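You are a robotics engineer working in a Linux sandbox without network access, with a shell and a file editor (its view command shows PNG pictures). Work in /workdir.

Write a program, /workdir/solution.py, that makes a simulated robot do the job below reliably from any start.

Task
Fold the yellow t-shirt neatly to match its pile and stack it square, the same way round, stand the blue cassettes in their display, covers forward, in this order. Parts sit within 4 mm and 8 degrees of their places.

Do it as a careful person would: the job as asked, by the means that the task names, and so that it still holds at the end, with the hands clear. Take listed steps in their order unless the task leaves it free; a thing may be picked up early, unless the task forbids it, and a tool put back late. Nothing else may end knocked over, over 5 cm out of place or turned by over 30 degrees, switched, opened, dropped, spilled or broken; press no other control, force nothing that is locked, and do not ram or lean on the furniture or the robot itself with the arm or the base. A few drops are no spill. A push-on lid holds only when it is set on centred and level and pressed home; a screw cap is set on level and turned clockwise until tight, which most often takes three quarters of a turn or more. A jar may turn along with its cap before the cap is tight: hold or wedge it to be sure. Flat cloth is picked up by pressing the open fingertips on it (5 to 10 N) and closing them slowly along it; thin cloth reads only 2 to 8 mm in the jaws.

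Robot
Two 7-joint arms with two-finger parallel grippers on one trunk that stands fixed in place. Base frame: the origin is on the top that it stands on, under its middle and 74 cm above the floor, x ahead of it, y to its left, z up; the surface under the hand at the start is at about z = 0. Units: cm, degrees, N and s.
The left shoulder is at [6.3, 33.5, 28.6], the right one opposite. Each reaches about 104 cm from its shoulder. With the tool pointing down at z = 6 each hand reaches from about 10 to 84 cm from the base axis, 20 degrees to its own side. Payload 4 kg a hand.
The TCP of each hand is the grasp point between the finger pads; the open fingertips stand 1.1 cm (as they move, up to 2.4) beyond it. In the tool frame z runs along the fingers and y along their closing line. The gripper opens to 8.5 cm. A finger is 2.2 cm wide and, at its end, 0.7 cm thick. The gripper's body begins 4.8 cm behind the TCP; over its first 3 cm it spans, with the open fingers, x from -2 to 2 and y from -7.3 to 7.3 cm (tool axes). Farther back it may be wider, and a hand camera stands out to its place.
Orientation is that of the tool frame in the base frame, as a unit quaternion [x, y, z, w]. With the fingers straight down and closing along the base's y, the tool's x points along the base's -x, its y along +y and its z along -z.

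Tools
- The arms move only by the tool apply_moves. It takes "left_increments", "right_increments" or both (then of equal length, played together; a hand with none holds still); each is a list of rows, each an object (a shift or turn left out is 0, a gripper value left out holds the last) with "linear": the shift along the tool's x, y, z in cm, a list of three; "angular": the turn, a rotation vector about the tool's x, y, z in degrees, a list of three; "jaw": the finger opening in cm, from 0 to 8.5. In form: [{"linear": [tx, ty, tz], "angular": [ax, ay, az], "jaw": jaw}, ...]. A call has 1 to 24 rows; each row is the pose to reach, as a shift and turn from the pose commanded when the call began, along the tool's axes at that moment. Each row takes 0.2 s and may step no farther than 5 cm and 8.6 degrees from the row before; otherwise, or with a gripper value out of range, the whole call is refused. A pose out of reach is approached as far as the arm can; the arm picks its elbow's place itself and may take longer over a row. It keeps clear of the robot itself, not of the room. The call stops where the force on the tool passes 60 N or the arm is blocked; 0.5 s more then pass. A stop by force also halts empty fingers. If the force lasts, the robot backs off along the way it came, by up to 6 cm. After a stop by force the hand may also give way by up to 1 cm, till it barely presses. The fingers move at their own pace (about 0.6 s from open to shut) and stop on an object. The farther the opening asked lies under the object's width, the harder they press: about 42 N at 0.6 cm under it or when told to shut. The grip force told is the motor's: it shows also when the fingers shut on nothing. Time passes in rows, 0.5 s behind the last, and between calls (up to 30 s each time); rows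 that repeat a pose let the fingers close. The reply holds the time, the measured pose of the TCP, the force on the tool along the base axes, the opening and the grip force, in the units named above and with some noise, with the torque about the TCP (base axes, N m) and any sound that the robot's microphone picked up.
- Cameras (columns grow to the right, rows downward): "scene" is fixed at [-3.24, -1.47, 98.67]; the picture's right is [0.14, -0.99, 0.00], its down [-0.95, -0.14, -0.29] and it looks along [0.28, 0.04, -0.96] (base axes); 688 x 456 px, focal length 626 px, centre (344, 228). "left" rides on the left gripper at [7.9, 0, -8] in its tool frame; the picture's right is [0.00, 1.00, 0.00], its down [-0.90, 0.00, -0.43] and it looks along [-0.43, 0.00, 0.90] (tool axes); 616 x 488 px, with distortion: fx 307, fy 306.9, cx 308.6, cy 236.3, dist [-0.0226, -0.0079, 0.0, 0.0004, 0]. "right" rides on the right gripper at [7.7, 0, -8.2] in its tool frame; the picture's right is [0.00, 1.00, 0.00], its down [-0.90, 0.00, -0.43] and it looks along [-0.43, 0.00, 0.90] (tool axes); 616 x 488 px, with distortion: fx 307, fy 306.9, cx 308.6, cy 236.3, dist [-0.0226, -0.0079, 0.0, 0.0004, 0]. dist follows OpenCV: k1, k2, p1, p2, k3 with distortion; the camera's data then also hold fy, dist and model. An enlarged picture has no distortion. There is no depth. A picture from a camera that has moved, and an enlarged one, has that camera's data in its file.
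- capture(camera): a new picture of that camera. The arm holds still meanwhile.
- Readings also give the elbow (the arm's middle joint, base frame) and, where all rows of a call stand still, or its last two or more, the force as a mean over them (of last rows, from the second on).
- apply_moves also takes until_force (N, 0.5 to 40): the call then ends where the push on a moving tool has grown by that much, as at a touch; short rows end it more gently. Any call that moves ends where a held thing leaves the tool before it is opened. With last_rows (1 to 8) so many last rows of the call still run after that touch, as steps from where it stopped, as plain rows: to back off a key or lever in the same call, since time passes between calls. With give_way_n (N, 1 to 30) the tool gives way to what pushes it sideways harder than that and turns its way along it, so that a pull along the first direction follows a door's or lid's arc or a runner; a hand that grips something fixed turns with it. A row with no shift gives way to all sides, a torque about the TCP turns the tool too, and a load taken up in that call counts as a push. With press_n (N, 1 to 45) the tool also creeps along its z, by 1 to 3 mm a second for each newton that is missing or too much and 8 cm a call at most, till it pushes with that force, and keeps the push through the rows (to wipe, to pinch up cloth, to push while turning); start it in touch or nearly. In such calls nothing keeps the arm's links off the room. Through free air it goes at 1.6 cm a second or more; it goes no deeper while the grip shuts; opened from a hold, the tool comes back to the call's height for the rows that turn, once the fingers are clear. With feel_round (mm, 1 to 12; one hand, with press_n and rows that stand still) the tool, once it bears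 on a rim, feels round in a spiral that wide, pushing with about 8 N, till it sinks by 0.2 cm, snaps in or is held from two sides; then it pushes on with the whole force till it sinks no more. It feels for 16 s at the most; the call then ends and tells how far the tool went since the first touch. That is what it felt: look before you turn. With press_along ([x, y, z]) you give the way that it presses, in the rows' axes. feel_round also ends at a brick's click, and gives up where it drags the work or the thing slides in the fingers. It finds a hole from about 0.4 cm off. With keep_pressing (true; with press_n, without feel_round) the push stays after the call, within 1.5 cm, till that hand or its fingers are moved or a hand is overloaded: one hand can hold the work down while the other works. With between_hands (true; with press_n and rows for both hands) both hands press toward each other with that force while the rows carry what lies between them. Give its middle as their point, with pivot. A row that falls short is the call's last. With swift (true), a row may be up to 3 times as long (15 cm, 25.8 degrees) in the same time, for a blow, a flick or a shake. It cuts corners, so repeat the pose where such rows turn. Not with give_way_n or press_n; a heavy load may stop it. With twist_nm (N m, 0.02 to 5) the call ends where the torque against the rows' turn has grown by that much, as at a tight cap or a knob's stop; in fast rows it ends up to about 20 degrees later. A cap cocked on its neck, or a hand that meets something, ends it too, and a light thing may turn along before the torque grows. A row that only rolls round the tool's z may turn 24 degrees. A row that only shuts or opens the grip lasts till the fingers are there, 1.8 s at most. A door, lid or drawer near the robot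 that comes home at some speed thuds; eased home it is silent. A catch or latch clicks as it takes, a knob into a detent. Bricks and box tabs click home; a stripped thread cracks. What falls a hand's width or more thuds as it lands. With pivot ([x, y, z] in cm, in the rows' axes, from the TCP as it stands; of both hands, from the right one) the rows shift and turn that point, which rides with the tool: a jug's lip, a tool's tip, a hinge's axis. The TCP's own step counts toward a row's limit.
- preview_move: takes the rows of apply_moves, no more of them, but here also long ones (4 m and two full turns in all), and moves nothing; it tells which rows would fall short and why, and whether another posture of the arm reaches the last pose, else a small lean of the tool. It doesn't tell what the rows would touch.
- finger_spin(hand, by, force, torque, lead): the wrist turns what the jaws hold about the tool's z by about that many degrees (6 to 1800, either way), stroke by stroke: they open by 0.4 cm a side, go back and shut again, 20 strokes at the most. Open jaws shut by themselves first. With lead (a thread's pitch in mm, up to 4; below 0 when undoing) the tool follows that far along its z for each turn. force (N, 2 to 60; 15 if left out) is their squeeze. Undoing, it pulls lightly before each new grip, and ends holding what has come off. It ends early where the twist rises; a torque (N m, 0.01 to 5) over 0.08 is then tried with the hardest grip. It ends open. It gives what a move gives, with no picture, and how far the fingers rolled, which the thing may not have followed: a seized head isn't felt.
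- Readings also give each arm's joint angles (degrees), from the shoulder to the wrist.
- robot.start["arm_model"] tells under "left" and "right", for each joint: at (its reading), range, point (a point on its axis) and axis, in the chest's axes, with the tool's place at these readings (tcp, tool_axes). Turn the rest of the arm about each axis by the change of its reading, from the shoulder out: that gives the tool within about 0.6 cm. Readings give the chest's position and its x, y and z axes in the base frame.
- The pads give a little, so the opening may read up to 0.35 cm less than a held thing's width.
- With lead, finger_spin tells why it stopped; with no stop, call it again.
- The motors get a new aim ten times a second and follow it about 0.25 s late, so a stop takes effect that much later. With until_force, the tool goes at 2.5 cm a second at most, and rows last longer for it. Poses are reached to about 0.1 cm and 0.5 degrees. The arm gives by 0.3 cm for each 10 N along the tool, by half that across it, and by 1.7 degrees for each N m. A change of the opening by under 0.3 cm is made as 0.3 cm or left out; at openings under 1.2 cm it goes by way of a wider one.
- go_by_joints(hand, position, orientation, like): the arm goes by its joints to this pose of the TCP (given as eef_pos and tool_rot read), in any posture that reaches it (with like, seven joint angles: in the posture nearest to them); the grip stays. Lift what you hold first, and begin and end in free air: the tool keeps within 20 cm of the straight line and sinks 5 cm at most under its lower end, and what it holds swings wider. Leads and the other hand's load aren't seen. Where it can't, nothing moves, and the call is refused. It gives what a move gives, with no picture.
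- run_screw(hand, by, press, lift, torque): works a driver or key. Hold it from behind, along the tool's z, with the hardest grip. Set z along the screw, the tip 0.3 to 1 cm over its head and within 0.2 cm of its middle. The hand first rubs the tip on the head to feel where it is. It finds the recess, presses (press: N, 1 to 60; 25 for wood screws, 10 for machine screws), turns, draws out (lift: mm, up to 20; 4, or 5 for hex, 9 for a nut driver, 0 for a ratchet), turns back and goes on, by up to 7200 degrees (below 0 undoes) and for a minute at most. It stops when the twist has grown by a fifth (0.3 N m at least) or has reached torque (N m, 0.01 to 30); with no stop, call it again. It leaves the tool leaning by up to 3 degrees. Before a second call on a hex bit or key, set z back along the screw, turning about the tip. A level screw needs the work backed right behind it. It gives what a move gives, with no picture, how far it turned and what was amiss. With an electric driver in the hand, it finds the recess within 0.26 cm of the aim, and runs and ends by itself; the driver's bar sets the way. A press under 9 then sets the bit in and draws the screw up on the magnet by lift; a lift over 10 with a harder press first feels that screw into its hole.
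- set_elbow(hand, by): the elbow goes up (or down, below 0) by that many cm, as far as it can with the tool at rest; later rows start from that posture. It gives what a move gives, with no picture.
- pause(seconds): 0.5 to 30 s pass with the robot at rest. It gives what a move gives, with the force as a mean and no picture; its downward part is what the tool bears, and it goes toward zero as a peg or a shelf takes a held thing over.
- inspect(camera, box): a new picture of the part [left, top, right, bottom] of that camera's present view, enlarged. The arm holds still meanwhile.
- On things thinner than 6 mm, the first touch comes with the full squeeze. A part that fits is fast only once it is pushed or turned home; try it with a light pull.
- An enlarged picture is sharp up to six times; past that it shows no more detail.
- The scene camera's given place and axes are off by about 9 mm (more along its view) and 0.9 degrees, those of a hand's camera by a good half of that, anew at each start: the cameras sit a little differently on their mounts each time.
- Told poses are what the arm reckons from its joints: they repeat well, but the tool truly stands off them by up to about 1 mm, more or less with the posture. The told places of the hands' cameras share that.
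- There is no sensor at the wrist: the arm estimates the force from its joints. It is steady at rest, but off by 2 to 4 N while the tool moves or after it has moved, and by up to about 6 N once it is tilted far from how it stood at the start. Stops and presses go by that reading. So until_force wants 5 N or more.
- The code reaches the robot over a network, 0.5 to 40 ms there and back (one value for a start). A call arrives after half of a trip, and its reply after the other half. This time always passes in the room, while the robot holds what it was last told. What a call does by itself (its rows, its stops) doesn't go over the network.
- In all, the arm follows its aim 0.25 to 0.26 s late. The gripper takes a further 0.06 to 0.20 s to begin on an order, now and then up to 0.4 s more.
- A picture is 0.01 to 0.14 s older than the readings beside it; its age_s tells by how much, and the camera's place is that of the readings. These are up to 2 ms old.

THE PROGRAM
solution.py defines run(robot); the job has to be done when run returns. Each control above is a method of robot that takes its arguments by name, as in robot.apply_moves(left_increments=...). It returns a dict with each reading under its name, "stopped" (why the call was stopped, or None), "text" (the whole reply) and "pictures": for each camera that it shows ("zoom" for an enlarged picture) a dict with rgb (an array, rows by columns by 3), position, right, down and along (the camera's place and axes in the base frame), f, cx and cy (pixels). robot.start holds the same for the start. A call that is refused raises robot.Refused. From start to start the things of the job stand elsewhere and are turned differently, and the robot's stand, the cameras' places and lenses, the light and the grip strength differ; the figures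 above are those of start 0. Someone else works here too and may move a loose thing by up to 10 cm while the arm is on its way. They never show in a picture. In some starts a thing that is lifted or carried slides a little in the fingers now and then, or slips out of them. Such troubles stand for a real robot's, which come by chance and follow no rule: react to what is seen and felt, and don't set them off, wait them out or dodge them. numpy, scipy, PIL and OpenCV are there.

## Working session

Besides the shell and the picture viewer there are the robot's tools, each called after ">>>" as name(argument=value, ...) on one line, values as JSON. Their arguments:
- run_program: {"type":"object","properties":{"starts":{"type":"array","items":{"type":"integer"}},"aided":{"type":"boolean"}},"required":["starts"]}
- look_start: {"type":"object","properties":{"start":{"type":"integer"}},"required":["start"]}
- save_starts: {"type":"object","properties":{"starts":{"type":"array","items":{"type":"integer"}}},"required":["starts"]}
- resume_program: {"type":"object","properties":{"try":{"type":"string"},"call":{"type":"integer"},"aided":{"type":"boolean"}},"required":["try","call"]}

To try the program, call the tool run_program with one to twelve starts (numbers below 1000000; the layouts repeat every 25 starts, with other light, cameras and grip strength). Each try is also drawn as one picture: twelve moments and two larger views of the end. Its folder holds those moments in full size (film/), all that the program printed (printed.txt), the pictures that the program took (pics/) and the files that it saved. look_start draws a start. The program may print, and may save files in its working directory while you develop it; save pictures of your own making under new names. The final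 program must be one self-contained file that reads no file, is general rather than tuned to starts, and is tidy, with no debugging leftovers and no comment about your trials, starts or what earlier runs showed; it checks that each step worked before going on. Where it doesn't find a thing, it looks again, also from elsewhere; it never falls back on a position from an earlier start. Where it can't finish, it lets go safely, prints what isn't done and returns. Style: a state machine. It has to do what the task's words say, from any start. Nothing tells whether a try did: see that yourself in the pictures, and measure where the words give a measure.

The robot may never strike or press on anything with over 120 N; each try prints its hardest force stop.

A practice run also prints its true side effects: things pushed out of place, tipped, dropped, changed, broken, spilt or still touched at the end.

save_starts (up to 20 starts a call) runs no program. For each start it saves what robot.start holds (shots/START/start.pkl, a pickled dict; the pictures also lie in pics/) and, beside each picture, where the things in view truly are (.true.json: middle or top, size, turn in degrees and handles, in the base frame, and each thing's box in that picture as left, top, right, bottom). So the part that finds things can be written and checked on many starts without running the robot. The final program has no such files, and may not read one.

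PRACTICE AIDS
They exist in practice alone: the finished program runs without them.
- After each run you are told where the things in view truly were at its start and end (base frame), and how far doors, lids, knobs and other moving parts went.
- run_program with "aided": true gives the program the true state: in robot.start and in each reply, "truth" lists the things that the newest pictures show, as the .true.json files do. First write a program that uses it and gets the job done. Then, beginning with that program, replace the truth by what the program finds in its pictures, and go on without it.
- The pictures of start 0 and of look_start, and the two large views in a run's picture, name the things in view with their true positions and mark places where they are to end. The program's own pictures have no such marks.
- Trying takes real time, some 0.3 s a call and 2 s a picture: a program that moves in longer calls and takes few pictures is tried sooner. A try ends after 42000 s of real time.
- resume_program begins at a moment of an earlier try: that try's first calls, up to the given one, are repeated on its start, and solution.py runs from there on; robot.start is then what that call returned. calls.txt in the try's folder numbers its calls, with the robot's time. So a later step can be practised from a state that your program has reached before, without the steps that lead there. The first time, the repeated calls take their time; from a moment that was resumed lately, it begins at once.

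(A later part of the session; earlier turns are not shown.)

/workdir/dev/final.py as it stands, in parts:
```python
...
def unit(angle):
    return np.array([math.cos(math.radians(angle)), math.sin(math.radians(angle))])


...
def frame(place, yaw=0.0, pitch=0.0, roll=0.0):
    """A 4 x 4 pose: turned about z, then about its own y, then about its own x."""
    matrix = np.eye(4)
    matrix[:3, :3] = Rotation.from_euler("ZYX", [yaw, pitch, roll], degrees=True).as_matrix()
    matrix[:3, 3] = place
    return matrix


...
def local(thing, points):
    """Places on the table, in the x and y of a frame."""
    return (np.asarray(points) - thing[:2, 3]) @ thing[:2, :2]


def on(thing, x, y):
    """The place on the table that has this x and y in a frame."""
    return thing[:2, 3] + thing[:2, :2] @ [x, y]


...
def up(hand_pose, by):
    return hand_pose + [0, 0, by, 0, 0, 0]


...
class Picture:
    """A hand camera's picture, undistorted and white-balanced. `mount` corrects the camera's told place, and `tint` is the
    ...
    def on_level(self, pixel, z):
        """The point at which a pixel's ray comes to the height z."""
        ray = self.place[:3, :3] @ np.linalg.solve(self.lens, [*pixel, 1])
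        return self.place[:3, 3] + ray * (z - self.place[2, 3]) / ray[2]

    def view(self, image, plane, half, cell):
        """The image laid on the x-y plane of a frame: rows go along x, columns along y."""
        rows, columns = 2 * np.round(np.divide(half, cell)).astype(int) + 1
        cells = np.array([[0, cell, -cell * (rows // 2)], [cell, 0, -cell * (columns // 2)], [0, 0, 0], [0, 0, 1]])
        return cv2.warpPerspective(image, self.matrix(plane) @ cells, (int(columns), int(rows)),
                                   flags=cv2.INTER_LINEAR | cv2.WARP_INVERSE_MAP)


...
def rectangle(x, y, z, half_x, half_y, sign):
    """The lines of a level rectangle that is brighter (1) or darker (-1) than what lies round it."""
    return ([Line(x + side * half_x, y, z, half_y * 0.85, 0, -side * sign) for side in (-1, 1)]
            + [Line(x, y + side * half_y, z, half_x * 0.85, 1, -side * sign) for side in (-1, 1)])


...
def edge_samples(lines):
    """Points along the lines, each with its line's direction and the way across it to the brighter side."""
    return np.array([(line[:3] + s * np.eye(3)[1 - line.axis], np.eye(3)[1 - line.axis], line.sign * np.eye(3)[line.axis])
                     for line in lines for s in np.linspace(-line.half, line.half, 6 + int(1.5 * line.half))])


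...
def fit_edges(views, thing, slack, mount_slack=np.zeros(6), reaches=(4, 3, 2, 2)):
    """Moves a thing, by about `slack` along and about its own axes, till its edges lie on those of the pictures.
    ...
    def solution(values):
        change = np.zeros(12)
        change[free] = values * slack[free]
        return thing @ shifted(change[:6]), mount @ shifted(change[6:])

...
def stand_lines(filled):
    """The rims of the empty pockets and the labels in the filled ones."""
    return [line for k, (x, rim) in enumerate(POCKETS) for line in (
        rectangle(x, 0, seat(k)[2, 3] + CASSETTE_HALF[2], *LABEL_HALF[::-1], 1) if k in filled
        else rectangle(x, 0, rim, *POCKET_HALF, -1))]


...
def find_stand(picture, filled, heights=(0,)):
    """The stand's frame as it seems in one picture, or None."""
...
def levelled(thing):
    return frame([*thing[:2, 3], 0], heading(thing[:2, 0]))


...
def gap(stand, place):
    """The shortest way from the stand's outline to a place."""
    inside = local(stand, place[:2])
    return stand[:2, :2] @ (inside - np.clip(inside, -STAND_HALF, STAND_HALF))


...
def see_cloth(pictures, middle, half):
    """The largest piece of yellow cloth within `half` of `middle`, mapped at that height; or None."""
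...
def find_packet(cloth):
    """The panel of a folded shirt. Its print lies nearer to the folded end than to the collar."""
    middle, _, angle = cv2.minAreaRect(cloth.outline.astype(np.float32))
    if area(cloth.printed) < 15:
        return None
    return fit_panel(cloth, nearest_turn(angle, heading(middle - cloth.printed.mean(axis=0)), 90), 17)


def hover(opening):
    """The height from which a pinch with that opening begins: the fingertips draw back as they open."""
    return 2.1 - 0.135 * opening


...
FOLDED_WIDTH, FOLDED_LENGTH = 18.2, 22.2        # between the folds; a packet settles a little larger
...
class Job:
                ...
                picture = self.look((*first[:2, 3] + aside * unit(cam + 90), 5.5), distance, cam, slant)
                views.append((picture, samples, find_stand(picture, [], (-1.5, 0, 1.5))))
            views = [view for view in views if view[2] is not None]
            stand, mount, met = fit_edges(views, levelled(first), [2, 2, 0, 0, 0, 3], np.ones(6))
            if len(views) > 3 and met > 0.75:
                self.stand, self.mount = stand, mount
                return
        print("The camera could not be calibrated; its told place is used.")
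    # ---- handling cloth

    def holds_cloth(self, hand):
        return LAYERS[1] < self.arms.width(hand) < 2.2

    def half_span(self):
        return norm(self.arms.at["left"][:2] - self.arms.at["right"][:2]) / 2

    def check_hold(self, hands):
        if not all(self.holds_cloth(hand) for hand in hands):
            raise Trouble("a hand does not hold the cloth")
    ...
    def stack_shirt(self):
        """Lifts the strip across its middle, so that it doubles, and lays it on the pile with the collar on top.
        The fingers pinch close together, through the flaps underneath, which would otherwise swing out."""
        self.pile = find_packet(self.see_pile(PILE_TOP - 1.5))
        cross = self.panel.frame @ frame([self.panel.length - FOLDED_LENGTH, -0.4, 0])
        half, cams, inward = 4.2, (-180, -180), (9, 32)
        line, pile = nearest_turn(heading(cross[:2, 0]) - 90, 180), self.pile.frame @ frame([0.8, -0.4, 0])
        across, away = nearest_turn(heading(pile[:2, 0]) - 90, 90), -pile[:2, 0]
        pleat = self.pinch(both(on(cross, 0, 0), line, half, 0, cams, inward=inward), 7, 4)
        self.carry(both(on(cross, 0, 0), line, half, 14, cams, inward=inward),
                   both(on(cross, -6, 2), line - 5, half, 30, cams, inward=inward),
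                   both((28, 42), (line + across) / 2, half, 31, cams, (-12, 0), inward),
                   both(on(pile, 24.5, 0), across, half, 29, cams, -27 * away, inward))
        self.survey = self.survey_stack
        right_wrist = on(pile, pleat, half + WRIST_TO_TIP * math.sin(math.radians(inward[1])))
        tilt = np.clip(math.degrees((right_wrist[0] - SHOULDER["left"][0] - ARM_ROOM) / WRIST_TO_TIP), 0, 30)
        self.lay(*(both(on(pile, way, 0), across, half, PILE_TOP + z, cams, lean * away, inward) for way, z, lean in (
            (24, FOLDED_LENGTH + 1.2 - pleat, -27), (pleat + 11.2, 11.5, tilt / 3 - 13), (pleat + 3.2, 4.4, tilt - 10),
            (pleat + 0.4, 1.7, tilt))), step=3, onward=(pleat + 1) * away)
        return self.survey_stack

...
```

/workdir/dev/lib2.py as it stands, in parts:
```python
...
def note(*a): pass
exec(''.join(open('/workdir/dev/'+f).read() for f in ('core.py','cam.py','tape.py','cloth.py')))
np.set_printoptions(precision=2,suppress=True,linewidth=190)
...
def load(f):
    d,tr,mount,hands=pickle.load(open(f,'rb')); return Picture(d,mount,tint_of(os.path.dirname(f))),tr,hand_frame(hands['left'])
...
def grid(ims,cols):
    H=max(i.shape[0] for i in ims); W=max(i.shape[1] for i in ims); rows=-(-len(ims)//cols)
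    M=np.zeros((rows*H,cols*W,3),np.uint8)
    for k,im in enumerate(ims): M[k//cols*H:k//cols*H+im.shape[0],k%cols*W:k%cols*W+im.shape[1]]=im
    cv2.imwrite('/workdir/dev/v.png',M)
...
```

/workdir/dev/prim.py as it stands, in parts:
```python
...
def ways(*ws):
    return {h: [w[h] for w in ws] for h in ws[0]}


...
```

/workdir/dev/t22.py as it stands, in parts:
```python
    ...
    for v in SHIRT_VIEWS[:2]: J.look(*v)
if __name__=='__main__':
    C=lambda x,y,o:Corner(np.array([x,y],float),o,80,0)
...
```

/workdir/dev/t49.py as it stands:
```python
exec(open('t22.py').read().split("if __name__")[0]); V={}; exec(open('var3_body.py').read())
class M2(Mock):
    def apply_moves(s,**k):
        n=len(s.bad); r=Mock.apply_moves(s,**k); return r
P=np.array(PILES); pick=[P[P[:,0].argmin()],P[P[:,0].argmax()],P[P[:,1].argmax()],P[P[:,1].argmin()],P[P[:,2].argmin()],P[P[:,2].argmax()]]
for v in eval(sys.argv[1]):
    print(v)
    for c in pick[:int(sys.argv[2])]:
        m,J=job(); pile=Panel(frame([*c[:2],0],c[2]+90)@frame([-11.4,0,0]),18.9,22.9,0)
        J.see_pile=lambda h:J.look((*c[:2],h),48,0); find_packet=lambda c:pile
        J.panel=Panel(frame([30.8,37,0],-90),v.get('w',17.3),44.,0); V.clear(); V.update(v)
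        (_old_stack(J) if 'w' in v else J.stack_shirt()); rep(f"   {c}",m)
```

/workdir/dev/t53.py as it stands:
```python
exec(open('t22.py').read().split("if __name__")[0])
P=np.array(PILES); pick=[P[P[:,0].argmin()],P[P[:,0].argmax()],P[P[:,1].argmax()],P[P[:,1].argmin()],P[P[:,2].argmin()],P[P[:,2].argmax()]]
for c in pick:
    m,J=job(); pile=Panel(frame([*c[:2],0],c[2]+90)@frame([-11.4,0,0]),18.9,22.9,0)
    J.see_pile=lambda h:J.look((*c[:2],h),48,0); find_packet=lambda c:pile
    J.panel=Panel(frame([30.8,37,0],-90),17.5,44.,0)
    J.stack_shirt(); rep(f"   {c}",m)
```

```bash
cd /workdir/dev; python3 - <<'E'
s=open('job1.py').read()
def rep(a,b):
    global s
    assert s.count(a)==1,(s.count(a),a); s=s.replace(a,b)
rep('on(pile, 24.5, 0), across','on(pile, 23.5, 0), across'); rep('(24, FOLDED_LENGTH + 1.2 - pleat, -27)','(23.2, FOLDED_LENGTH + 1.2 - pleat, -27)')
open('job1.py','w').write(s)
E
timeout 500 python3 t53.py 2>&1 | cut -c1-220 | head -1; sed -i 's/exec(open(.var3_body.py.).read())/exec(open("var3_body.py").read())/' t49.py; timeout 300 python3 t49.py "[dict(half=4.5,lean=32,left=6,shift=0.4)]" 1 | cut -c1-220;  python3 strip.py; for k in 609 716 952 1128 1310; do sed -n ${k}p final.py; done; grep -E '^  \. ' ../runs/030_start111/log.txt | tail -9 | cut -c1-260
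```

```text
   [21 58 93 11] t19 [(2, '0.9', 'L.cam-R.wrist', '0.0'), (3, '0.9', 'L.cam-R.wrist', '0.0'), (4, '0.9', 'L.cam-R.wrist', '0.0'), (5, '0.4', 'L.upper-R.cam', '0.0'), (6, '1.0', 'L.upper-R.cam', '0.0')]
{'half': 4.5, 'lean': 32, 'left': 6, 'shift': 0.4}
   [21 58 93 11] t19 [(2, '1.3', 'L.cam-R.wrist', '0.0'), (3, '1.3', 'L.cam-R.wrist', '0.0'), (4, '1.3', 'L.cam-R.wrist', '0.0'), (5, '0.3', 'L.upper-R.cam', '0.0'), (6, '0.9', 'L.upper-R.cam', '0.0')]
1496 lines; long: [609, 716, 952, 1128, 1310]
undefined set() unused set()
attrs never read set()
        maps = (sum(match(picture, silhouette(picture, guess, half), guess, (6, 6), 0.3) for picture in pictures) for guess in guesses)
        cost += (abs(first.angle - 90) + abs(second.angle - 90)) / 40 + 20 * (1 - area(within(hem, cloth.points, 2, 14, 13)) / 312)
            ways[hand] = [risen, risen + (up(goal, 17) - risen) * np.repeat([lead, 0.7], 3), up(goal, 17), up(goal, hover(opening))]
            way = [(middle + far * unit(73), span, z) for far, span, z in ((8, half, 25), (18, half - 2.3, 16), (26, 19, 8), (30, 16, 2.5))]
                         if gap(self.stand, cassette[:2, 3]).any() and sum(norm(cassette[:2, 3] - place) < 1 for place in self.missed) < 2]
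  . t 194.2 real 4477 l [14.1, 57.9, 39.9, -0.1, 8.4, -0.2] w8.5 e[-8, 32, 68]  
  . t 199.2 real 4522 l [26.7, 15.0, 0.9, -1.0, 2.8, 0.3] w7.03 e[24, 22, 65] r [35.7, 14.7, 1.2, -1.2, -31.4, 0.4] w7.03 e[36, -7, 44]  
  . t 209.3 real 5046 l [26.7, 14.9, 0.5, -0.9, 2.9, -0.0] w0.77 e[24, 21, 65] r [35.3, 14.8, 1.0, -1.2, -31.8, 0.4] w0.77 e[36, -7, 44]  
  . t 210.3 real 5106 l [26.6, 15.0, 0.8, -0.9, 2.9, 0.2] w0.73 e[24, 21, 65] r [35.4, 14.7, 1.0, -1.1, -31.9, 0.6] w0.77 e[36, -7, 44]  
  . t 215.5 real 5424 l [7.2, 62.2, 29.0, -86.7, -26.8, -7.5] w0.73 e[11, 39, 70] r [7.5, 53.1, 28.3, -86.6, -28.5, 40.5] w0.73 e[16, 2, 50]  
  . t 220.2 real 5720 l [32.3, 63.6, 14.3, -86.8, 14.3, -5.3] w2.48 e[10, 48, 68] r [32.8, 54.6, 14.3, -86.9, 13.5, 37.3] w2.52 e[15, 5, 44]  
  . t 225.8 real 5740 l [33.1, 43.8, 34.0, -43.4, 0.1, -0.1] w3.99 e[4, 32, 71] r [30.0, -20.0, 24.1, 59.9, -0.3, -0.2] w4.03 e[5, -34, 71]  
  . t 227.7 real 5745 l [14.3, 57.9, 42.5, 0.0, 8.0, -0.2] w8.5 e[4, 28, 70]  
  . t 231.0 real 5760 l [20.6, 40.2, 14.6, 90.0, -5.6, 50.7] w8.5 e[5, -9, 26]  
```

```bash
cd /workdir/dev; python3 - <<'E'
def edit(f,*pairs):
    s=open(f).read()
    for a,b in pairs:
        assert s.count(a)==1,(s.count(a),a); s=s.replace(a,b)
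    open(f,'w').write(s)
edit('tape.py',('''(6, 6), 0.3) for picture in pictures) for guess in guesses)''','''(6, 6), 0.3) for picture in pictures)
                for guess in guesses)'''))
edit('cloth.py',('''        cost += (abs(first.angle - 90) + abs(second.angle - 90)) / 40 + 20 * (1 - area''','''        cost += (abs(first.angle - 90) + abs(second.angle - 90)) / 40
        cost += 20 * (1 - area'''))
edit('job1.py',('''            ways[hand] = [risen, risen + (up(goal, 17) - risen) * np.repeat([lead, 0.7], 3), up(goal, 17), up(goal, hover(opening))]''',
'''            above = up(goal, 17)
            ways[hand] = [risen, risen + (above - risen) * np.repeat([lead, 0.7], 3), above, up(goal, hover(opening))]'''),
('''            way = [(middle + far * unit(73), span, z) for far, span, z in (''','''            way = [(middle + far * unit(73), span, z)
                   for far, span, z in ('''))
edit('job2.py',('''                         if gap(self.stand, cassette[:2, 3]).any() and sum(''','''                         if gap(self.stand, cassette[:2, 3]).any()
                         and sum('''))
edit('job1.py',('    # ---- handling cloth\n','\n    # ---- handling cloth\n'))
E
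python3 strip.py; cp final.py ../solution.py; cp final.py final_031.py; grep -n -iE 'start [0-9]|trial|run 0|debug|pickle|open\(' ../solution.py; grep -n -B3 -A1 'handling cloth' ../solution.py; python3 -c "
import importlib.util as u; s=u.spec_from_file_location('s','/workdir/solution.py'); m=u.module_from_spec(s); s.loader.exec_module(m); print('ok')"
```

```text
1502 lines; long: []
undefined set() unused set()
attrs never read set()
933-                return
934-        print("The camera could not be calibrated; its told place is used.")
935-
936:    # ---- handling cloth
937-
ok
```

>>> run_program(starts=[200,201,202,203,204,205,206,207,208,209,210,211])

```text
start 200: the program ran to its end; ended at 336 s after 161 calls; force stops 0; side effects: none; picture: runs/031_start200/film.png
truly, at the start (base frame, cm): yellow kids t-shirt middle [29.3, 20.9, 3.2], its own corners (two of the hem, then the upper outer ends) [[21.4, 20.5, 0.1], [28.6, 21.4, 0.1], [34.2, 11.1, 0.1], [23.8, 28.6, 0.1]], the middle of its top edge [37.7, 18.7, 0.5], 20% lying open; stepped cassette stand middle [24.7, -18.5, 4.4], turned 89.0 degrees; blue album cassette middle [41.7, -25.3, 4.4], turned 178.0 degrees; blue album cassette middle [41.7, -20.9, 4.4], turned -180.0 degrees; blue album cassette middle [41.8, -16.5, 4.4], turned 179.0 degrees; blue album cassette middle [41.8, -12.1, 4.4], turned 178.0 degrees; white tape board middle [31.9, -18.6, 0.5], turned 89.0 degrees
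truly, at the end (base frame, cm): yellow kids t-shirt middle [30.1, 54.6, 6.6], its own corners (two of the hem, then the upper outer ends) [[17.3, 50.2, 5.6], [19.2, 61.3, 6.1], [26.6, 53.0, 5.8], [27.6, 59.1, 7.6]], the middle of its top edge [20.3, 56.2, 5.9], 26% lying open; stepped cassette stand middle [24.7, -18.5, 4.4], turned 89.0 degrees; blue album cassette middle [18.5, -18.5, 9.8], turned 89.0 degrees; blue album cassette middle [22.7, -18.6, 8.2], turned 89.0 degrees; blue album cassette middle [26.7, -18.6, 6.6], turned 89.0 degrees; blue album cassette middle [31.1, -18.7, 5.0], turned 90.0 degrees; pink polishing cloth middle [13.8, -53.6, 1.8], its own corners [[14.8, -64.8, 0.1], [13.1, -55.4, 0.1], [4.8, -47.8, 0.1], [23.6, -52.1, 0.1]], 32% lying open; white tape board middle [31.9, -18.6, 0.5], turned 90.0 degrees
Done.

start 201: the program ran to its end; ended at 418 s after 188 calls; force stops 0; side effects: none; picture: runs/031_start201/film.png
truly, at the start (base frame, cm): yellow kids t-shirt middle [28.7, 19.1, 3.2], its own corners (two of the hem, then the upper outer ends) [[36.6, 19.5, 0.1], [29.4, 18.6, 0.1], [23.8, 28.9, 0.1], [34.2, 11.4, 0.1]], the middle of its top edge [20.3, 21.3, 0.5], 20% lying open; stepped cassette stand middle [23.4, -19.7, 4.4], turned 87.0 degrees; blue album cassette middle [40.1, -27.1, 4.4], turned 176.0 degrees; blue album cassette middle [40.3, -22.7, 4.4], turned 178.0 degrees; blue album cassette middle [40.5, -18.3, 4.4], turned 177.0 degrees; blue album cassette middle [40.7, -13.9, 4.4], turned 176.0 degrees; white tape board middle [30.6, -20.1, 0.5], turned 87.0 degrees
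truly, at the end (base frame, cm): stepped cassette stand middle [23.3, -19.5, 4.4], turned 86.0 degrees; blue album cassette middle [17.0, -19.2, 9.8], turned 86.0 degrees; blue album cassette middle [21.2, -19.5, 8.2], turned 86.0 degrees; blue album cassette middle [25.3, -19.8, 6.6], turned 86.0 degrees; blue album cassette middle [29.5, -20.0, 5.0], turned 86.0 degrees; pink polishing cloth middle [13.8, -53.6, 1.8], its own corners [[14.8, -64.8, 0.1], [13.1, -55.4, 0.1], [4.8, -47.8, 0.1], [23.6, -52.1, 0.1]], 32% lying open; white tape board middle [30.6, -20.1, 0.5], turned 87.0 degrees
insert_cassette: stopped in row 4 (left hand): the held thing left the tool; the commanded pose is now the measured one
Done.

start 202: the program ran to its end; ended at 627 s after 257 calls; force stops 0; side effects: none; picture: runs/031_start202/film.png
truly, at the start (base frame, cm): yellow kids t-shirt middle [28.7, 19.1, 3.2], its own corners (two of the hem, then the upper outer ends) [[36.6, 19.5, 0.1], [29.4, 18.6, 0.1], [23.8, 28.9, 0.1], [34.2, 11.4, 0.1]], the middle of its top edge [20.3, 21.3, 0.5], 20% lying open; stepped cassette stand middle [22.1, -19.0, 4.4], turned 88.0 degrees; blue album cassette middle [38.9, -26.1, 4.4], turned 177.0 degrees; blue album cassette middle [39.0, -21.7, 4.4], turned 179.0 degrees; blue album cassette middle [39.1, -17.3, 4.4], turned 178.0 degrees; blue album cassette middle [39.3, -12.9, 4.4], turned 177.0 degrees; white tape board middle [29.3, -19.2, 0.5], turned 88.0 degrees; pink polishing cloth middle [13.8, -53.6, 1.8], its own corners [[14.8, -64.8, 0.1], [13.1, -55.4, 0.1], [4.8, -47.8, 0.1], [23.6, -52.1, 0.1]], 32% lying open
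truly, at the end (base frame, cm): yellow kids t-shirt middle [28.6, 56.0, 6.3], its own corners (two of the hem, then the upper outer ends) [[16.8, 51.4, 5.9], [16.4, 61.7, 6.6], [24.7, 51.5, 6.1], [23.9, 58.1, 6.9]], the middle of its top edge [18.6, 57.5, 7.4], 27% lying open; stepped cassette stand middle [21.7, -18.7, 4.4], turned 88.0 degrees; blue album cassette middle [15.4, -18.5, 9.8], turned 88.0 degrees; blue album cassette middle [19.6, -18.7, 8.2], turned 88.0 degrees; blue album cassette middle [23.7, -18.9, 6.6], turned 88.0 degrees; blue album cassette middle [27.9, -19.0, 5.0], turned 88.0 degrees; pink polishing cloth middle [13.8, -53.6, 1.8], its own corners [[14.8, -64.8, 0.1], [13.1, -55.4, 0.1], [4.8, -47.8, 0.1], [23.6, -52.1, 0.1]], 32% lying open; white tape board middle [29.3, -19.2, 0.5], turned 88.0 degrees
Done.

start 203: the program ran to its end; ended at 596 s after 249 calls; force stops 0; side effects: none; picture: runs/031_start203/film.png
truly, at the start (base frame, cm): yellow kids t-shirt middle [28.7, 19.1, 3.2], its own corners (two of the hem, then the upper outer ends) [[36.6, 19.5, 0.1], [29.4, 18.6, 0.1], [23.8, 28.9, 0.1], [34.2, 11.4, 0.1]], the middle of its top edge [20.3, 21.3, 0.5], 20% lying open; stepped cassette stand middle [22.2, -21.4, 4.4], turned 95.0 degrees; blue album cassette middle [39.6, -26.6, 4.4], turned -176.0 degrees; blue album cassette middle [39.3, -22.2, 4.4], turned -174.0 degrees; blue album cassette middle [38.9, -17.8, 4.4], turned -175.0 degrees; blue album cassette middle [38.6, -13.5, 4.4], turned -176.0 degrees; white tape board middle [29.3, -20.8, 0.5], turned 95.0 degrees
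truly, at the end (base frame, cm): yellow kids t-shirt middle [32.2, 52.7, 6.5], its own corners (two of the hem, then the upper outer ends) [[22.1, 47.7, 6.1], [20.7, 54.5, 5.9], [29.6, 48.9, 6.8], [26.1, 54.0, 7.7]], the middle of its top edge [22.1, 51.7, 6.3], 27% lying open; stepped cassette stand middle [21.7, -21.2, 4.4], turned 95.0 degrees; blue album cassette middle [15.5, -21.8, 9.8], turned 95.0 degrees; blue album cassette middle [19.7, -21.4, 8.2], turned 95.0 degrees; blue album cassette middle [23.7, -21.1, 6.6], turned 94.0 degrees; blue album cassette middle [28.0, -20.8, 5.0], turned 94.0 degrees; pink polishing cloth middle [13.8, -53.6, 1.8], its own corners [[14.8, -64.8, 0.1], [13.1, -55.4, 0.1], [4.9, -47.8, 0.1], [23.6, -52.1, 0.1]], 32% lying open; white tape board middle [29.3, -20.9, 0.5], turned 95.0 degrees
stretch_shirt: a hand does not hold the cloth
stretch_shirt: a hand does not hold the cloth
stretch_shirt: a hand does not hold the cloth
Done.

start 204: the program ran to its end; ended at 328 s after 153 calls; force stops 0; side effects: none; picture: runs/031_start204/film.png
truly, at the start (base frame, cm): yellow kids t-shirt middle [29.3, 20.9, 3.2], its own corners (two of the hem, then the upper outer ends) [[21.4, 20.5, 0.1], [28.6, 21.4, 0.1], [34.2, 11.1, 0.1], [23.8, 28.6, 0.1]], the middle of its top edge [37.7, 18.7, 0.5], 20% lying open; stepped cassette stand middle [24.0, -21.0, 4.4], turned 94.0 degrees; blue album cassette middle [41.4, -26.5, 4.4], turned -177.0 degrees; blue album cassette middle [41.1, -22.2, 4.4], turned -175.0 degrees; blue album cassette middle [40.8, -17.8, 4.4], turned -176.0 degrees; blue album cassette middle [40.6, -13.4, 4.4], turned -177.0 degrees; white tape board middle [31.2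, -20.6, 0.5], turned 94.0 degrees; pink polishing cloth middle [13.8, -53.6, 1.8], its own corners [[14.8, -64.8, 0.1], [13.1, -55.4, 0.1], [4.8, -47.8, 0.1], [23.6, -52.1, 0.1]], 32% lying open
truly, at the end (base frame, cm): yellow kids t-shirt middle [27.1, 55.7, 6.5], its own corners (two of the hem, then the upper outer ends) [[15.0, 49.9, 5.2], [19.9, 57.5, 8.6], [22.5, 52.8, 6.3], [22.2, 59.0, 7.7]], the middle of its top edge [16.5, 55.5, 7.1], 27% lying open; stepped cassette stand middle [23.6, -20.9, 4.4], turned 94.0 degrees; blue album cassette middle [17.4, -21.4, 9.8], turned 94.0 degrees; blue album cassette middle [21.5, -21.1, 8.2], turned 94.0 degrees; blue album cassette middle [25.7, -20.8, 6.6], turned 94.0 degrees; blue album cassette middle [29.9, -20.5, 5.0], turned 94.0 degrees; pink polishing cloth middle [13.8, -53.6, 1.8], its own corners [[14.8, -64.8, 0.1], [13.1, -55.4, 0.1], [4.8, -47.8, 0.1], [23.6, -52.1, 0.1]], 32% lying open; white tape board middle [31.2, -20.6, 0.5], turned 94.0 degrees
Done.

start 205: the program ran to its end; ended at 316 s after 154 calls; force stops 0; side effects: none; picture: runs/031_start205/film.png
truly, at the start (base frame, cm): yellow kids t-shirt middle [29.3, 20.9, 3.2], its own corners (two of the hem, then the upper outer ends) [[21.4, 20.5, 0.1], [28.6, 21.4, 0.1], [34.2, 11.1, 0.1], [23.8, 28.6, 0.1]], the middle of its top edge [37.7, 18.7, 0.5], 20% lying open; stepped cassette stand middle [22.4, -20.0, 4.4], turned 89.0 degrees; blue album cassette middle [39.3, -26.8, 4.4], turned 178.0 degrees; blue album cassette middle [39.4, -22.4, 4.4], turned -180.0 degrees; blue album cassette middle [39.5, -18.0, 4.4], turned 179.0 degrees; blue album cassette middle [39.5, -13.6, 4.4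], turned 178.0 degrees; white tape board middle [29.6, -20.1, 0.5], turned 89.0 degrees; pink polishing cloth middle [13.8, -53.6, 1.8], its own corners [[14.8, -64.8, 0.1], [13.1, -55.4, 0.1], [4.8, -47.8, 0.1], [23.6, -52.1, 0.1]], 32% lying open
truly, at the end (base frame, cm): yellow kids t-shirt middle [32.6, 56.2, 6.5], its own corners (two of the hem, then the upper outer ends) [[24.4, 47.0, 6.2], [21.6, 54.2, 5.7], [30.2, 53.5, 5.9], [28.2, 57.3, 7.2]], the middle of its top edge [23.1, 51.7, 5.4], 26% lying open; stepped cassette stand middle [22.2, -19.6, 4.4], turned 89.0 degrees; blue album cassette middle [15.9, -19.6, 9.8], turned 90.0 degrees; blue album cassette middle [20.2, -19.7, 8.2], turned 89.0 degrees; blue album cassette middle [24.2, -19.7, 6.6], turned 89.0 degrees; blue album cassette middle [28.5, -19.8, 5.0], turned 89.0 degrees; pink polishing cloth middle [13.8, -53.6, 1.8], its own corners [[14.8, -64.8, 0.1], [13.1, -55.4, 0.1], [4.8, -47.8, 0.1], [23.6, -52.1, 0.1]], 32% lying open; white tape board middle [29.6, -20.1, 0.5], turned 89.0 degrees
Done.

start 206: the program ran to its end; ended at 671 s after 278 calls; force stops 0; side effects: none; picture: runs/031_start206/film.png
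truly, at the start (base frame, cm): yellow kids t-shirt middle [28.7, 19.1, 3.2], its own corners (two of the hem, then the upper outer ends) [[36.6, 19.5, 0.1], [29.4, 18.6, 0.1], [23.8, 28.9, 0.1], [34.2, 11.4, 0.1]], the middle of its top edge [20.3, 21.3, 0.5], 20% lying open; stepped cassette stand middle [23.8, -19.1, 4.4], turned 91.0 degrees; blue album cassette middle [40.9, -25.4, 4.4], turned 180.0 degrees; blue album cassette middle [40.8, -21.0, 4.4], turned -178.0 degrees; blue album cassette middle [40.7, -16.6, 4.4], turned -179.0 degrees; blue album cassette middle [40.6, -12.2, 4.4], turned 180.0 degrees; white tape board middle [31.0, -18.9, 0.5], turned 91.0 degrees
truly, at the end (base frame, cm): yellow kids t-shirt middle [28.4, 54.9, 6.4], its own corners (two of the hem, then the upper outer ends) [[17.5, 48.8, 5.3], [17.8, 60.1, 6.8], [23.1, 54.0, 6.3], [24.7, 57.0, 6.7]], the middle of its top edge [18.4, 52.4, 6.5], 27% lying open; stepped cassette stand middle [23.6, -18.9, 4.4], turned 91.0 degrees; blue album cassette middle [17.3, -19.1, 9.8], turned 91.0 degrees; blue album cassette middle [21.6, -19.0, 8.2], turned 91.0 degrees; blue album cassette middle [25.6, -19.0, 6.6], turned 91.0 degrees; blue album cassette middle [29.9, -18.9, 5.0], turned 91.0 degrees; pink polishing cloth middle [13.8, -53.6, 1.8], its own corners [[14.8, -64.8, 0.1], [13.1, -55.4, 0.1], [4.8, -47.8, 0.1], [23.6, -52.1, 0.1]], 32% lying open; white tape board middle [31.0, -18.9, 0.5], turned 91.0 degrees
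stretch_shirt: a hand does not hold the cloth
insert_cassette: stopped in row 4 (left hand): the held thing left the tool; the commanded pose is now the measured one
insert_cassette: stopped in row 4 (left hand): the held thing left the tool; the commanded pose is now the measured one
Done.

start 207: the program ran to its end; ended at 349 s after 164 calls; force stops 0; side effects: none; picture: runs/031_start207/film.png
truly, at the start (base frame, cm): yellow kids t-shirt middle [28.7, 19.1, 3.2], its own corners (two of the hem, then the upper outer ends) [[36.6, 19.5, 0.1], [29.4, 18.6, 0.1], [23.8, 28.9, 0.1], [34.2, 11.4, 0.1]], the middle of its top edge [20.3, 21.3, 0.5], 20% lying open; stepped cassette stand middle [22.2, -20.0, 4.4], turned 98.0 degrees; blue album cassette middle [39.9, -24.2, 4.4], turned -173.0 degrees; blue album cassette middle [39.3, -19.8, 4.4], turned -171.0 degrees; blue album cassette middle [38.7, -15.5, 4.4], turned -172.0 degrees; blue album cassette middle [38.1, -11.1, 4.4], turned -173.0 degrees; white tape board middle [29.3, -19.0, 0.5], turned 98.0 degrees
truly, at the end (base frame, cm): yellow kids t-shirt middle [33.1, 56.0, 6.4], its own corners (two of the hem, then the upper outer ends) [[21.5, 51.1, 7.3], [23.3, 60.3, 6.3], [29.2, 55.3, 5.7], [30.5, 60.3, 7.1]], the middle of its top edge [23.7, 58.3, 6.5], 26% lying open; stepped cassette stand middle [22.1, -19.8, 4.4], turned 97.0 degrees; blue album cassette middle [15.9, -20.7, 9.8], turned 98.0 degrees; blue album cassette middle [20.1, -20.2, 8.2], turned 97.0 degrees; blue album cassette middle [24.1, -19.6, 6.6], turned 97.0 degrees; blue album cassette middle [28.4, -19.1, 5.0], turned 98.0 degrees; pink polishing cloth middle [13.8, -53.6,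 1.8], its own corners [[14.8, -64.8, 0.1], [13.1, -55.4, 0.1], [4.8, -47.8, 0.1], [23.6, -52.1, 0.1]], 32% lying open; white tape board middle [29.3, -19.0, 0.5], turned 98.0 degrees
Done.

start 208: the program ran to its end; ended at 348 s after 168 calls; force stops 0; side effects: none; picture: runs/031_start208/film.png
truly, at the start (base frame, cm): yellow kids t-shirt middle [29.3, 20.9, 3.2], its own corners (two of the hem, then the upper outer ends) [[21.4, 20.5, 0.1], [28.6, 21.4, 0.1], [34.2, 11.1, 0.1], [23.8, 28.6, 0.1]], the middle of its top edge [37.7, 18.7, 0.5], 20% lying open; stepped cassette stand middle [20.3, -18.9, 4.4], turned 87.0 degrees; blue album cassette middle [36.9, -26.4, 4.4], turned 176.0 degrees; blue album cassette middle [37.1, -22.0, 4.4], turned 178.0 degrees; blue album cassette middle [37.4, -17.6, 4.4], turned 177.0 degrees; blue album cassette middle [37.6, -13.2, 4.4], turned 176.0 degrees; white tape board middle [27.5, -19.3, 0.5], turned 87.0 degrees
truly, at the end (base frame, cm): yellow kids t-shirt middle [32.3, 57.8, 6.5], its own corners (two of the hem, then the upper outer ends) [[19.3, 55.1, 6.5], [26.3, 60.2, 8.9], [28.6, 54.9, 6.6], [29.2, 60.1, 7.4]], the middle of its top edge [22.0, 58.2, 7.7], 26% lying open; stepped cassette stand middle [19.9, -18.8, 4.4], turned 87.0 degrees; blue album cassette middle [13.6, -18.6, 9.8], turned 87.0 degrees; blue album cassette middle [17.9, -18.8, 8.2], turned 87.0 degrees; blue album cassette middle [21.9, -19.0, 6.6], turned 87.0 degrees; blue album cassette middle [26.2, -19.2, 5.0], turned 87.0 degrees; pink polishing cloth middle [13.8, -53.6, 1.8], its own corners [[14.8, -64.8, 0.1], [13.1, -55.4, 0.1], [4.8, -47.8, 0.1], [23.6, -52.1, 0.1]], 32%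 lying open; white tape board middle [27.5, -19.3, 0.5], turned 87.0 degrees
Done.

start 209: the program ran to its end; ended at 329 s after 159 calls; force stops 0; side effects: none; picture: runs/031_start209/film.png
truly, at the start (base frame, cm): yellow kids t-shirt middle [29.3, 20.9, 3.2], its own corners (two of the hem, then the upper outer ends) [[21.4, 20.5, 0.1], [28.6, 21.4, 0.1], [34.2, 11.1, 0.1], [23.8, 28.6, 0.1]], the middle of its top edge [37.7, 18.7, 0.5], 20% lying open; stepped cassette stand middle [22.1, -20.1, 4.4], turned 89.0 degrees; blue album cassette middle [39.0, -27.0, 4.4], turned 178.0 degrees; blue album cassette middle [39.0, -22.6, 4.4], turned -180.0 degrees; blue album cassette middle [39.1, -18.2, 4.4], turned 179.0 degrees; blue album cassette middle [39.1, -13.8, 4.4], turned 178.0 degrees; white tape board middle [29.3, -20.2, 0.5], turned 89.0 degrees
truly, at the end (base frame, cm): yellow kids t-shirt middle [25.1, 57.8, 6.3], its own corners (two of the hem, then the upper outer ends) [[13.6, 50.2, 5.6], [12.6, 60.4, 6.1], [22.4, 52.6, 6.0], [21.8, 62.3, 6.7]], the middle of its top edge [14.7, 56.7, 6.5], 27% lying open; stepped cassette stand middle [22.0, -20.0, 4.4], turned 89.0 degrees; blue album cassette middle [15.7, -20.0, 9.8], turned 89.0 degrees; blue album cassette middle [20.0, -20.0, 8.2], turned 89.0 degrees; blue album cassette middle [24.0, -20.1, 6.6], turned 89.0 degrees; blue album cassette middle [28.3, -20.2, 5.0], turned 89.0 degrees; pink polishing cloth middle [13.8, -53.6, 1.8], its own corners [[14.8, -64.8, 0.1], [13.1, -55.4, 0.1], [4.9, -47.8, 0.1], [23.6, -52.1, 0.1]], 32% lying open; white tape board middle [29.3, -20.2, 0.5], turned 89.0 degrees
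Done.

start 210: the program ran to its end; ended at 357 s after 166 calls; force stops 0; side effects: none; picture: runs/031_start210/film.png
truly, at the start (base frame, cm): yellow kids t-shirt middle [28.7, 19.1, 3.2], its own corners (two of the hem, then the upper outer ends) [[36.6, 19.5, 0.1], [29.4, 18.6, 0.1], [23.8, 28.9, 0.1], [34.2, 11.4, 0.1]], the middle of its top edge [20.3, 21.3, 0.5], 20% lying open; stepped cassette stand middle [23.3, -19.5, 4.4], turned 92.0 degrees; blue album cassette middle [40.5, -25.5, 4.4], turned -179.0 degrees; blue album cassette middle [40.3, -21.1, 4.4], turned -177.0 degrees; blue album cassette middle [40.2, -16.7, 4.4], turned -178.0 degrees; blue album cassette middle [40.0, -12.3, 4.4], turned -179.0 degrees; white tape board middle [30.5, -19.2, 0.5], turned 92.0 degrees
truly, at the end (base frame, cm): yellow kids t-shirt middle [34.2, 56.3, 6.4], its own corners (two of the hem, then the upper outer ends) [[25.3, 54.9, 7.1], [23.5, 60.4, 6.7], [29.4, 56.1, 6.2], [31.1, 60.2, 7.1]], the middle of its top edge [24.1, 58.1, 6.5], 26% lying open; stepped cassette stand middle [23.0, -19.2, 4.4], turned 92.0 degrees; blue album cassette middle [16.7, -19.6, 9.8], turned 92.0 degrees; blue album cassette middle [21.0, -19.4, 8.2], turned 92.0 degrees; blue album cassette middle [25.0, -19.3, 6.6], turned 92.0 degrees; blue album cassette middle [29.3, -19.1, 5.0], turned 92.0 degrees; pink polishing cloth middle [13.8, -53.6, 1.8], its own corners [[14.8, -64.8, 0.1], [13.1, -55.4, 0.1], [4.9, -47.8, 0.1], [23.6, -52.1, 0.1]], 32% lying open; white tape board middle [30.5, -19.2, 0.5], turned 92.0 degrees
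Done.

start 211: the program ran to its end; ended at 315 s after 160 calls; force stops 0; side effects: none; picture: runs/031_start211/film.png
truly, at the start (base frame, cm): yellow kids t-shirt middle [29.3, 20.9, 3.2], its own corners (two of the hem, then the upper outer ends) [[21.4, 20.5, 0.1], [28.6, 21.4, 0.1], [34.2, 11.1, 0.1], [23.8, 28.6, 0.1]], the middle of its top edge [37.7, 18.7, 0.5], 20% lying open; stepped cassette stand middle [24.7, -20.7, 4.4], turned 96.0 degrees; blue album cassette middle [42.3, -25.4, 4.4], turned -175.0 degrees; blue album cassette middle [41.9, -21.0, 4.4], turned -173.0 degrees; blue album cassette middle [41.4, -16.7, 4.4], turned -174.0 degrees; blue album cassette middle [40.9, -12.3, 4.4], turned -175.0 degrees; white tape board middle [31.9, -19.9, 0.5], turned 96.0 degrees
truly, at the end (base frame, cm): yellow kids t-shirt middle [21.4, 57.9, 6.6], its own corners (two of the hem, then the upper outer ends) [[10.9, 54.0, 6.3], [10.9, 58.8, 6.4], [20.4, 53.8, 6.6], [16.3, 60.7, 7.9]], the middle of its top edge [10.3, 57.4, 6.8], 25% lying open; stepped cassette stand middle [25.0, -20.5, 4.4], turned 96.0 degrees; blue album cassette middle [18.7, -21.3, 9.8], turned 96.0 degrees; blue album cassette middle [23.0, -20.8, 8.2], turned 96.0 degrees; blue album cassette middle [27.0, -20.4, 6.6], turned 96.0 degrees; blue album cassette middle [31.1, -19.9, 5.0], turned 96.0 degrees; pink polishing cloth middle [13.8, -53.6, 1.8], its own corners [[14.8, -64.8, 0.1], [13.1, -55.4, 0.1], [4.9, -47.8, 0.1], [23.6, -52.1, 0.1]], 32% lying open; white tape board middle [31.9, -19.9, 0.5], turned 96.0 degrees
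Done.
```

```bash
cd /workdir; ls runs/031_start204 runs/031_start204/film; ls runs/031_start204/pics | head -40; head -c 700 runs/031_start204/pics/$(ls runs/031_start204/pics | grep json | head -3 | tail -1); echo; head -5 runs/031_start204/calls.txt | cut -c1-200; python3 -c "
import json;print([ (t['name'],t['centre'],t.get('yaw')) for t in json.load(open('/workdir/shots/4/pics/000_scene.true.json'))][:3])" 2>&1 | cut -c1-300; ls shots/4 shots/4/pics
```

```text
runs/031_start204:
calls.txt
film
film.png
pics
printed.txt
solution.py

runs/031_start204/film:
00_0s.png
01_22s.png
02_43s.png
03_69s.png
04_88s.png
05_110s.png
06_134s.png
07_167s.png
08_201s.png
09_244s.png
10_287s.png
11_328s.png
000_left.json
000_left.png
000_right.json
000_right.png
000_scene.json
000_scene.png
006_left.json
006_left.png
009_left.json
009_left.png
011_left.json
011_left.png
014_left.json
014_left.png
016_left.json
016_left.png
019_left.json
019_left.png
022_left.json
022_left.png
024_left.json
024_left.png
028_left.json
028_left.png
038_left.json
038_left.png
050_left.json
050_left.png
052_left.json
052_left.png
054_left.json
054_left.png
066_left.json
066_left.png
068_left.json
068_left.png
079_left.json
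079_left.png
088_left.json
088_left.png
{"position": [5.72, -33.42, 97.01], "right": [0.858, -0.5136, 0.0], "down": [-0.4542, -0.7588, -0.4668], "along": [0.2398, 0.4005, -0.8844], "f": 602.7, "cx": 344.0, "cy": 228.0, "age_s": 0.095}
1 7.8 s go_by_joints
2 16.2 s go_by_joints
3 18.5 s apply_moves
4 18.5 s capture
5 21.8 s apply_moves
Traceback (most recent call last):
  File "<string>", line 2, in <module>
    import json;print([ (t['name'],t['centre'],t.get('yaw')) for t in json.load(open('/workdir/shots/4/pics/000_scene.true.json'))][:3])
                         ~^^^^^^^^
TypeError: string indices must be integers, not 'str'
shots/4:
pics
start.pkl

shots/4/pics:
000_left.json
000_left.png
000_left.true.json
000_right.json
000_right.png
000_right.true.json
000_scene.json
000_scene.png
000_scene.true.json
```

View /workdir/runs/031_start204/film.png

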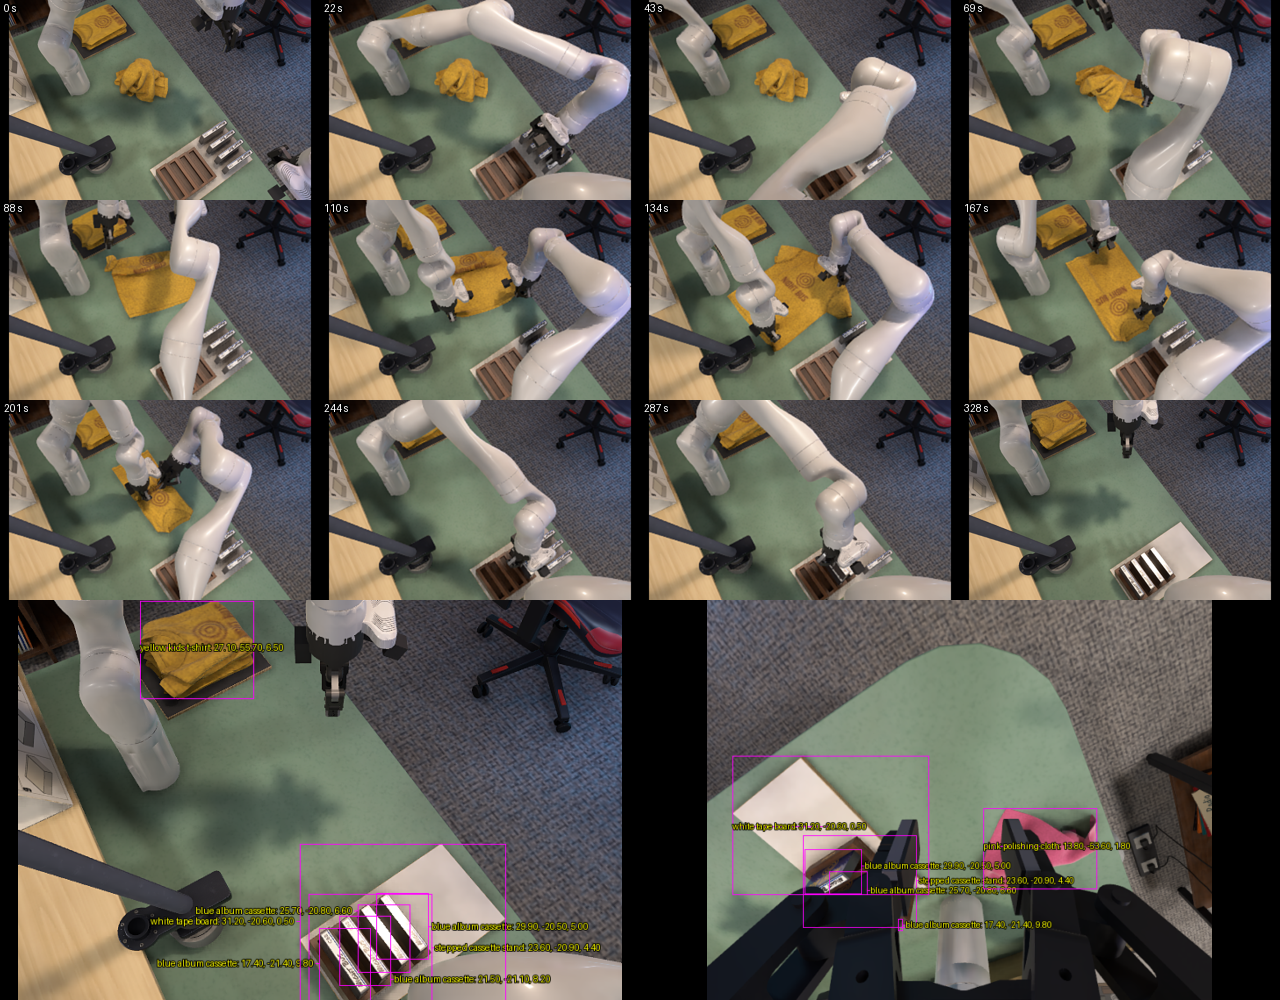

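```bash
cd /workdir/dev; cat > t54.py <<'E'
# t54.py RUN starts..: stacks of clean runs against the pile's outline
from lib2 import *
import json
from PIL import Image
def data(f):
    d=json.load(open(f[:-4]+'.json')); d['rgb']=np.array(Image.open(f).convert('RGB')); return d
def pics(d): return [f for f in sorted(glob.glob(d+'/pics/*_left.png')) if not f.endswith('000_left.png')]
@functools.lru_cache(None)
def calib(d):
    c=d+'/calib.pk'
    if os.path.exists(c): return pickle.load(open(c,'rb'))
    fs=pics(d); tint=Picture(data(fs[0]),np.eye(4)).tint; S=edge_samples(stand_lines([]))
    P=[Picture(data(f),np.eye(4),tint) for f in fs[:7]]; v=[(p,S,find_stand(p,[],(-1.5,0,1.5))) for p in P]; v=[x for x in v if x[2] is not None]
    st,m,met=fit_edges(v,levelled(v[0][2]),[2,2,0,0,0,3],np.ones(6)); pickle.dump((m,tint),open(c,'wb')); return m,tint
def pic(d,f): return Picture(data(f),*calib(d))
def pile_pics(d): return [f for f in pics(d) if json.load(open(f[:-4]+'.json'))['position'][1]>44]
if __name__=='__main__':
    ims=[]
    for s in sys.argv[2:]:
        d=f'../runs/{sys.argv[1]}_start{s}'; fs=pile_pics(d); a,b=pic(d,fs[-2]),pic(d,fs[-1])
        pile=find_packet(see_cloth([a],(*a.on_level((308,120),3.6)[:2],3.6),(20,18))); mid=pile.frame@frame([pile.length/2,0,0])
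        c=see_cloth([b],(*mid[:2,3],5.9),(20,18)); e=np.percentile(local(mid,c.outline),(0,100),axis=0).T.ravel()
        print(s,'views',len(fs),'pile %.1f x %.1f'%(pile.width,pile.length),'stack',e.round(1),'beyond',(abs(e)-np.repeat([pile.length,pile.width],2)/2).round(1),'print',np.median(local(mid,c.printed),axis=0).round(1))
        F=mid@frame([0,0,6.5],180); im=np.ascontiguousarray(b.view(b.rgb,F,(14,12),0.08)[:,:,::-1]); px=lambda x,y:(int(round(150+y/0.08)),int(round(175+x/0.08)))
        cv2.rectangle(im,px(-pile.length/2,-9.45),px(pile.length/2,9.45),(255,0,0)); cv2.putText(im,s,(3,12),0,0.45,(255,255,255)); ims.append(im)
    grid(ims,4)
E
time python3 t54.py 031 $(seq 200 211)
```

```text
200 views 3 pile 18.4 x 22.3 stack [-11.   11.6  -9.9   9.6] beyond [-0.2  0.5  0.7  0.4] print [-6.3  0. ]
201 views 3 pile 18.5 x 22.5 stack [-11.1  11.8  -9.2  10.3] beyond [-0.2  0.5 -0.   1. ] print [-6.1 -0.8]
202 views 5 pile 18.4 x 22.4 stack [-11.3  12.1 -10.1  10.2] beyond [0.1 0.9 0.9 1. ] print [-6.  -1.1]
203 views 3 pile 18.4 x 22.5 stack [-11.8  10.9  -9.8  10.9] beyond [ 0.5 -0.3  0.6  1.7] print [-8.5 -0.7]
204 views 3 pile 18.4 x 22.5 stack [-11.5  11.9  -9.8  10.4] beyond [0.2 0.6 0.6 1.2] print [-6.7  0.1]
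205 views 3 pile 18.6 x 22.6 stack [-11.5  10.9  -8.9   9.8] beyond [ 0.2 -0.3 -0.4  0.6] print [-7.4 -0.2]
206 views 3 pile 18.5 x 22.5 stack [-11.8  11.3  -9.5  10.1] beyond [0.5 0.1 0.3 0.9] print [-7.3  1.9]
207 views 4 pile 18.5 x 22.6 stack [-11.   11.7  -9.5  10.2] beyond [-0.3  0.4  0.2  0.9] print [-6.9 -1.1]
208 views 3 pile 18.4 x 22.4 stack [-11.8  11.9  -9.4  10.2] beyond [0.6 0.7 0.2 0.9] print [-6.8 -0.9]
209 views 4 pile 18.4 x 22.4 stack [-11.4  11.7  -9.8  10.2] beyond [0.2 0.4 0.6 0.9] print [-6.9  0.2]
210 views 4 pile 18.4 x 22.3 stack [-11.6  11.8  -8.9  10.3] beyond [ 0.4  0.6 -0.3  1. ] print [-8.3 -0.7]
211 views 4 pile 18.5 x 22.5 stack [-11.2  11.4  -9.2  10. ] beyond [-0.1  0.1 -0.1  0.7] print [-6.8 -0.2]
real	0m33.187s
user	0m33.783s
sys	0m0.789s
```

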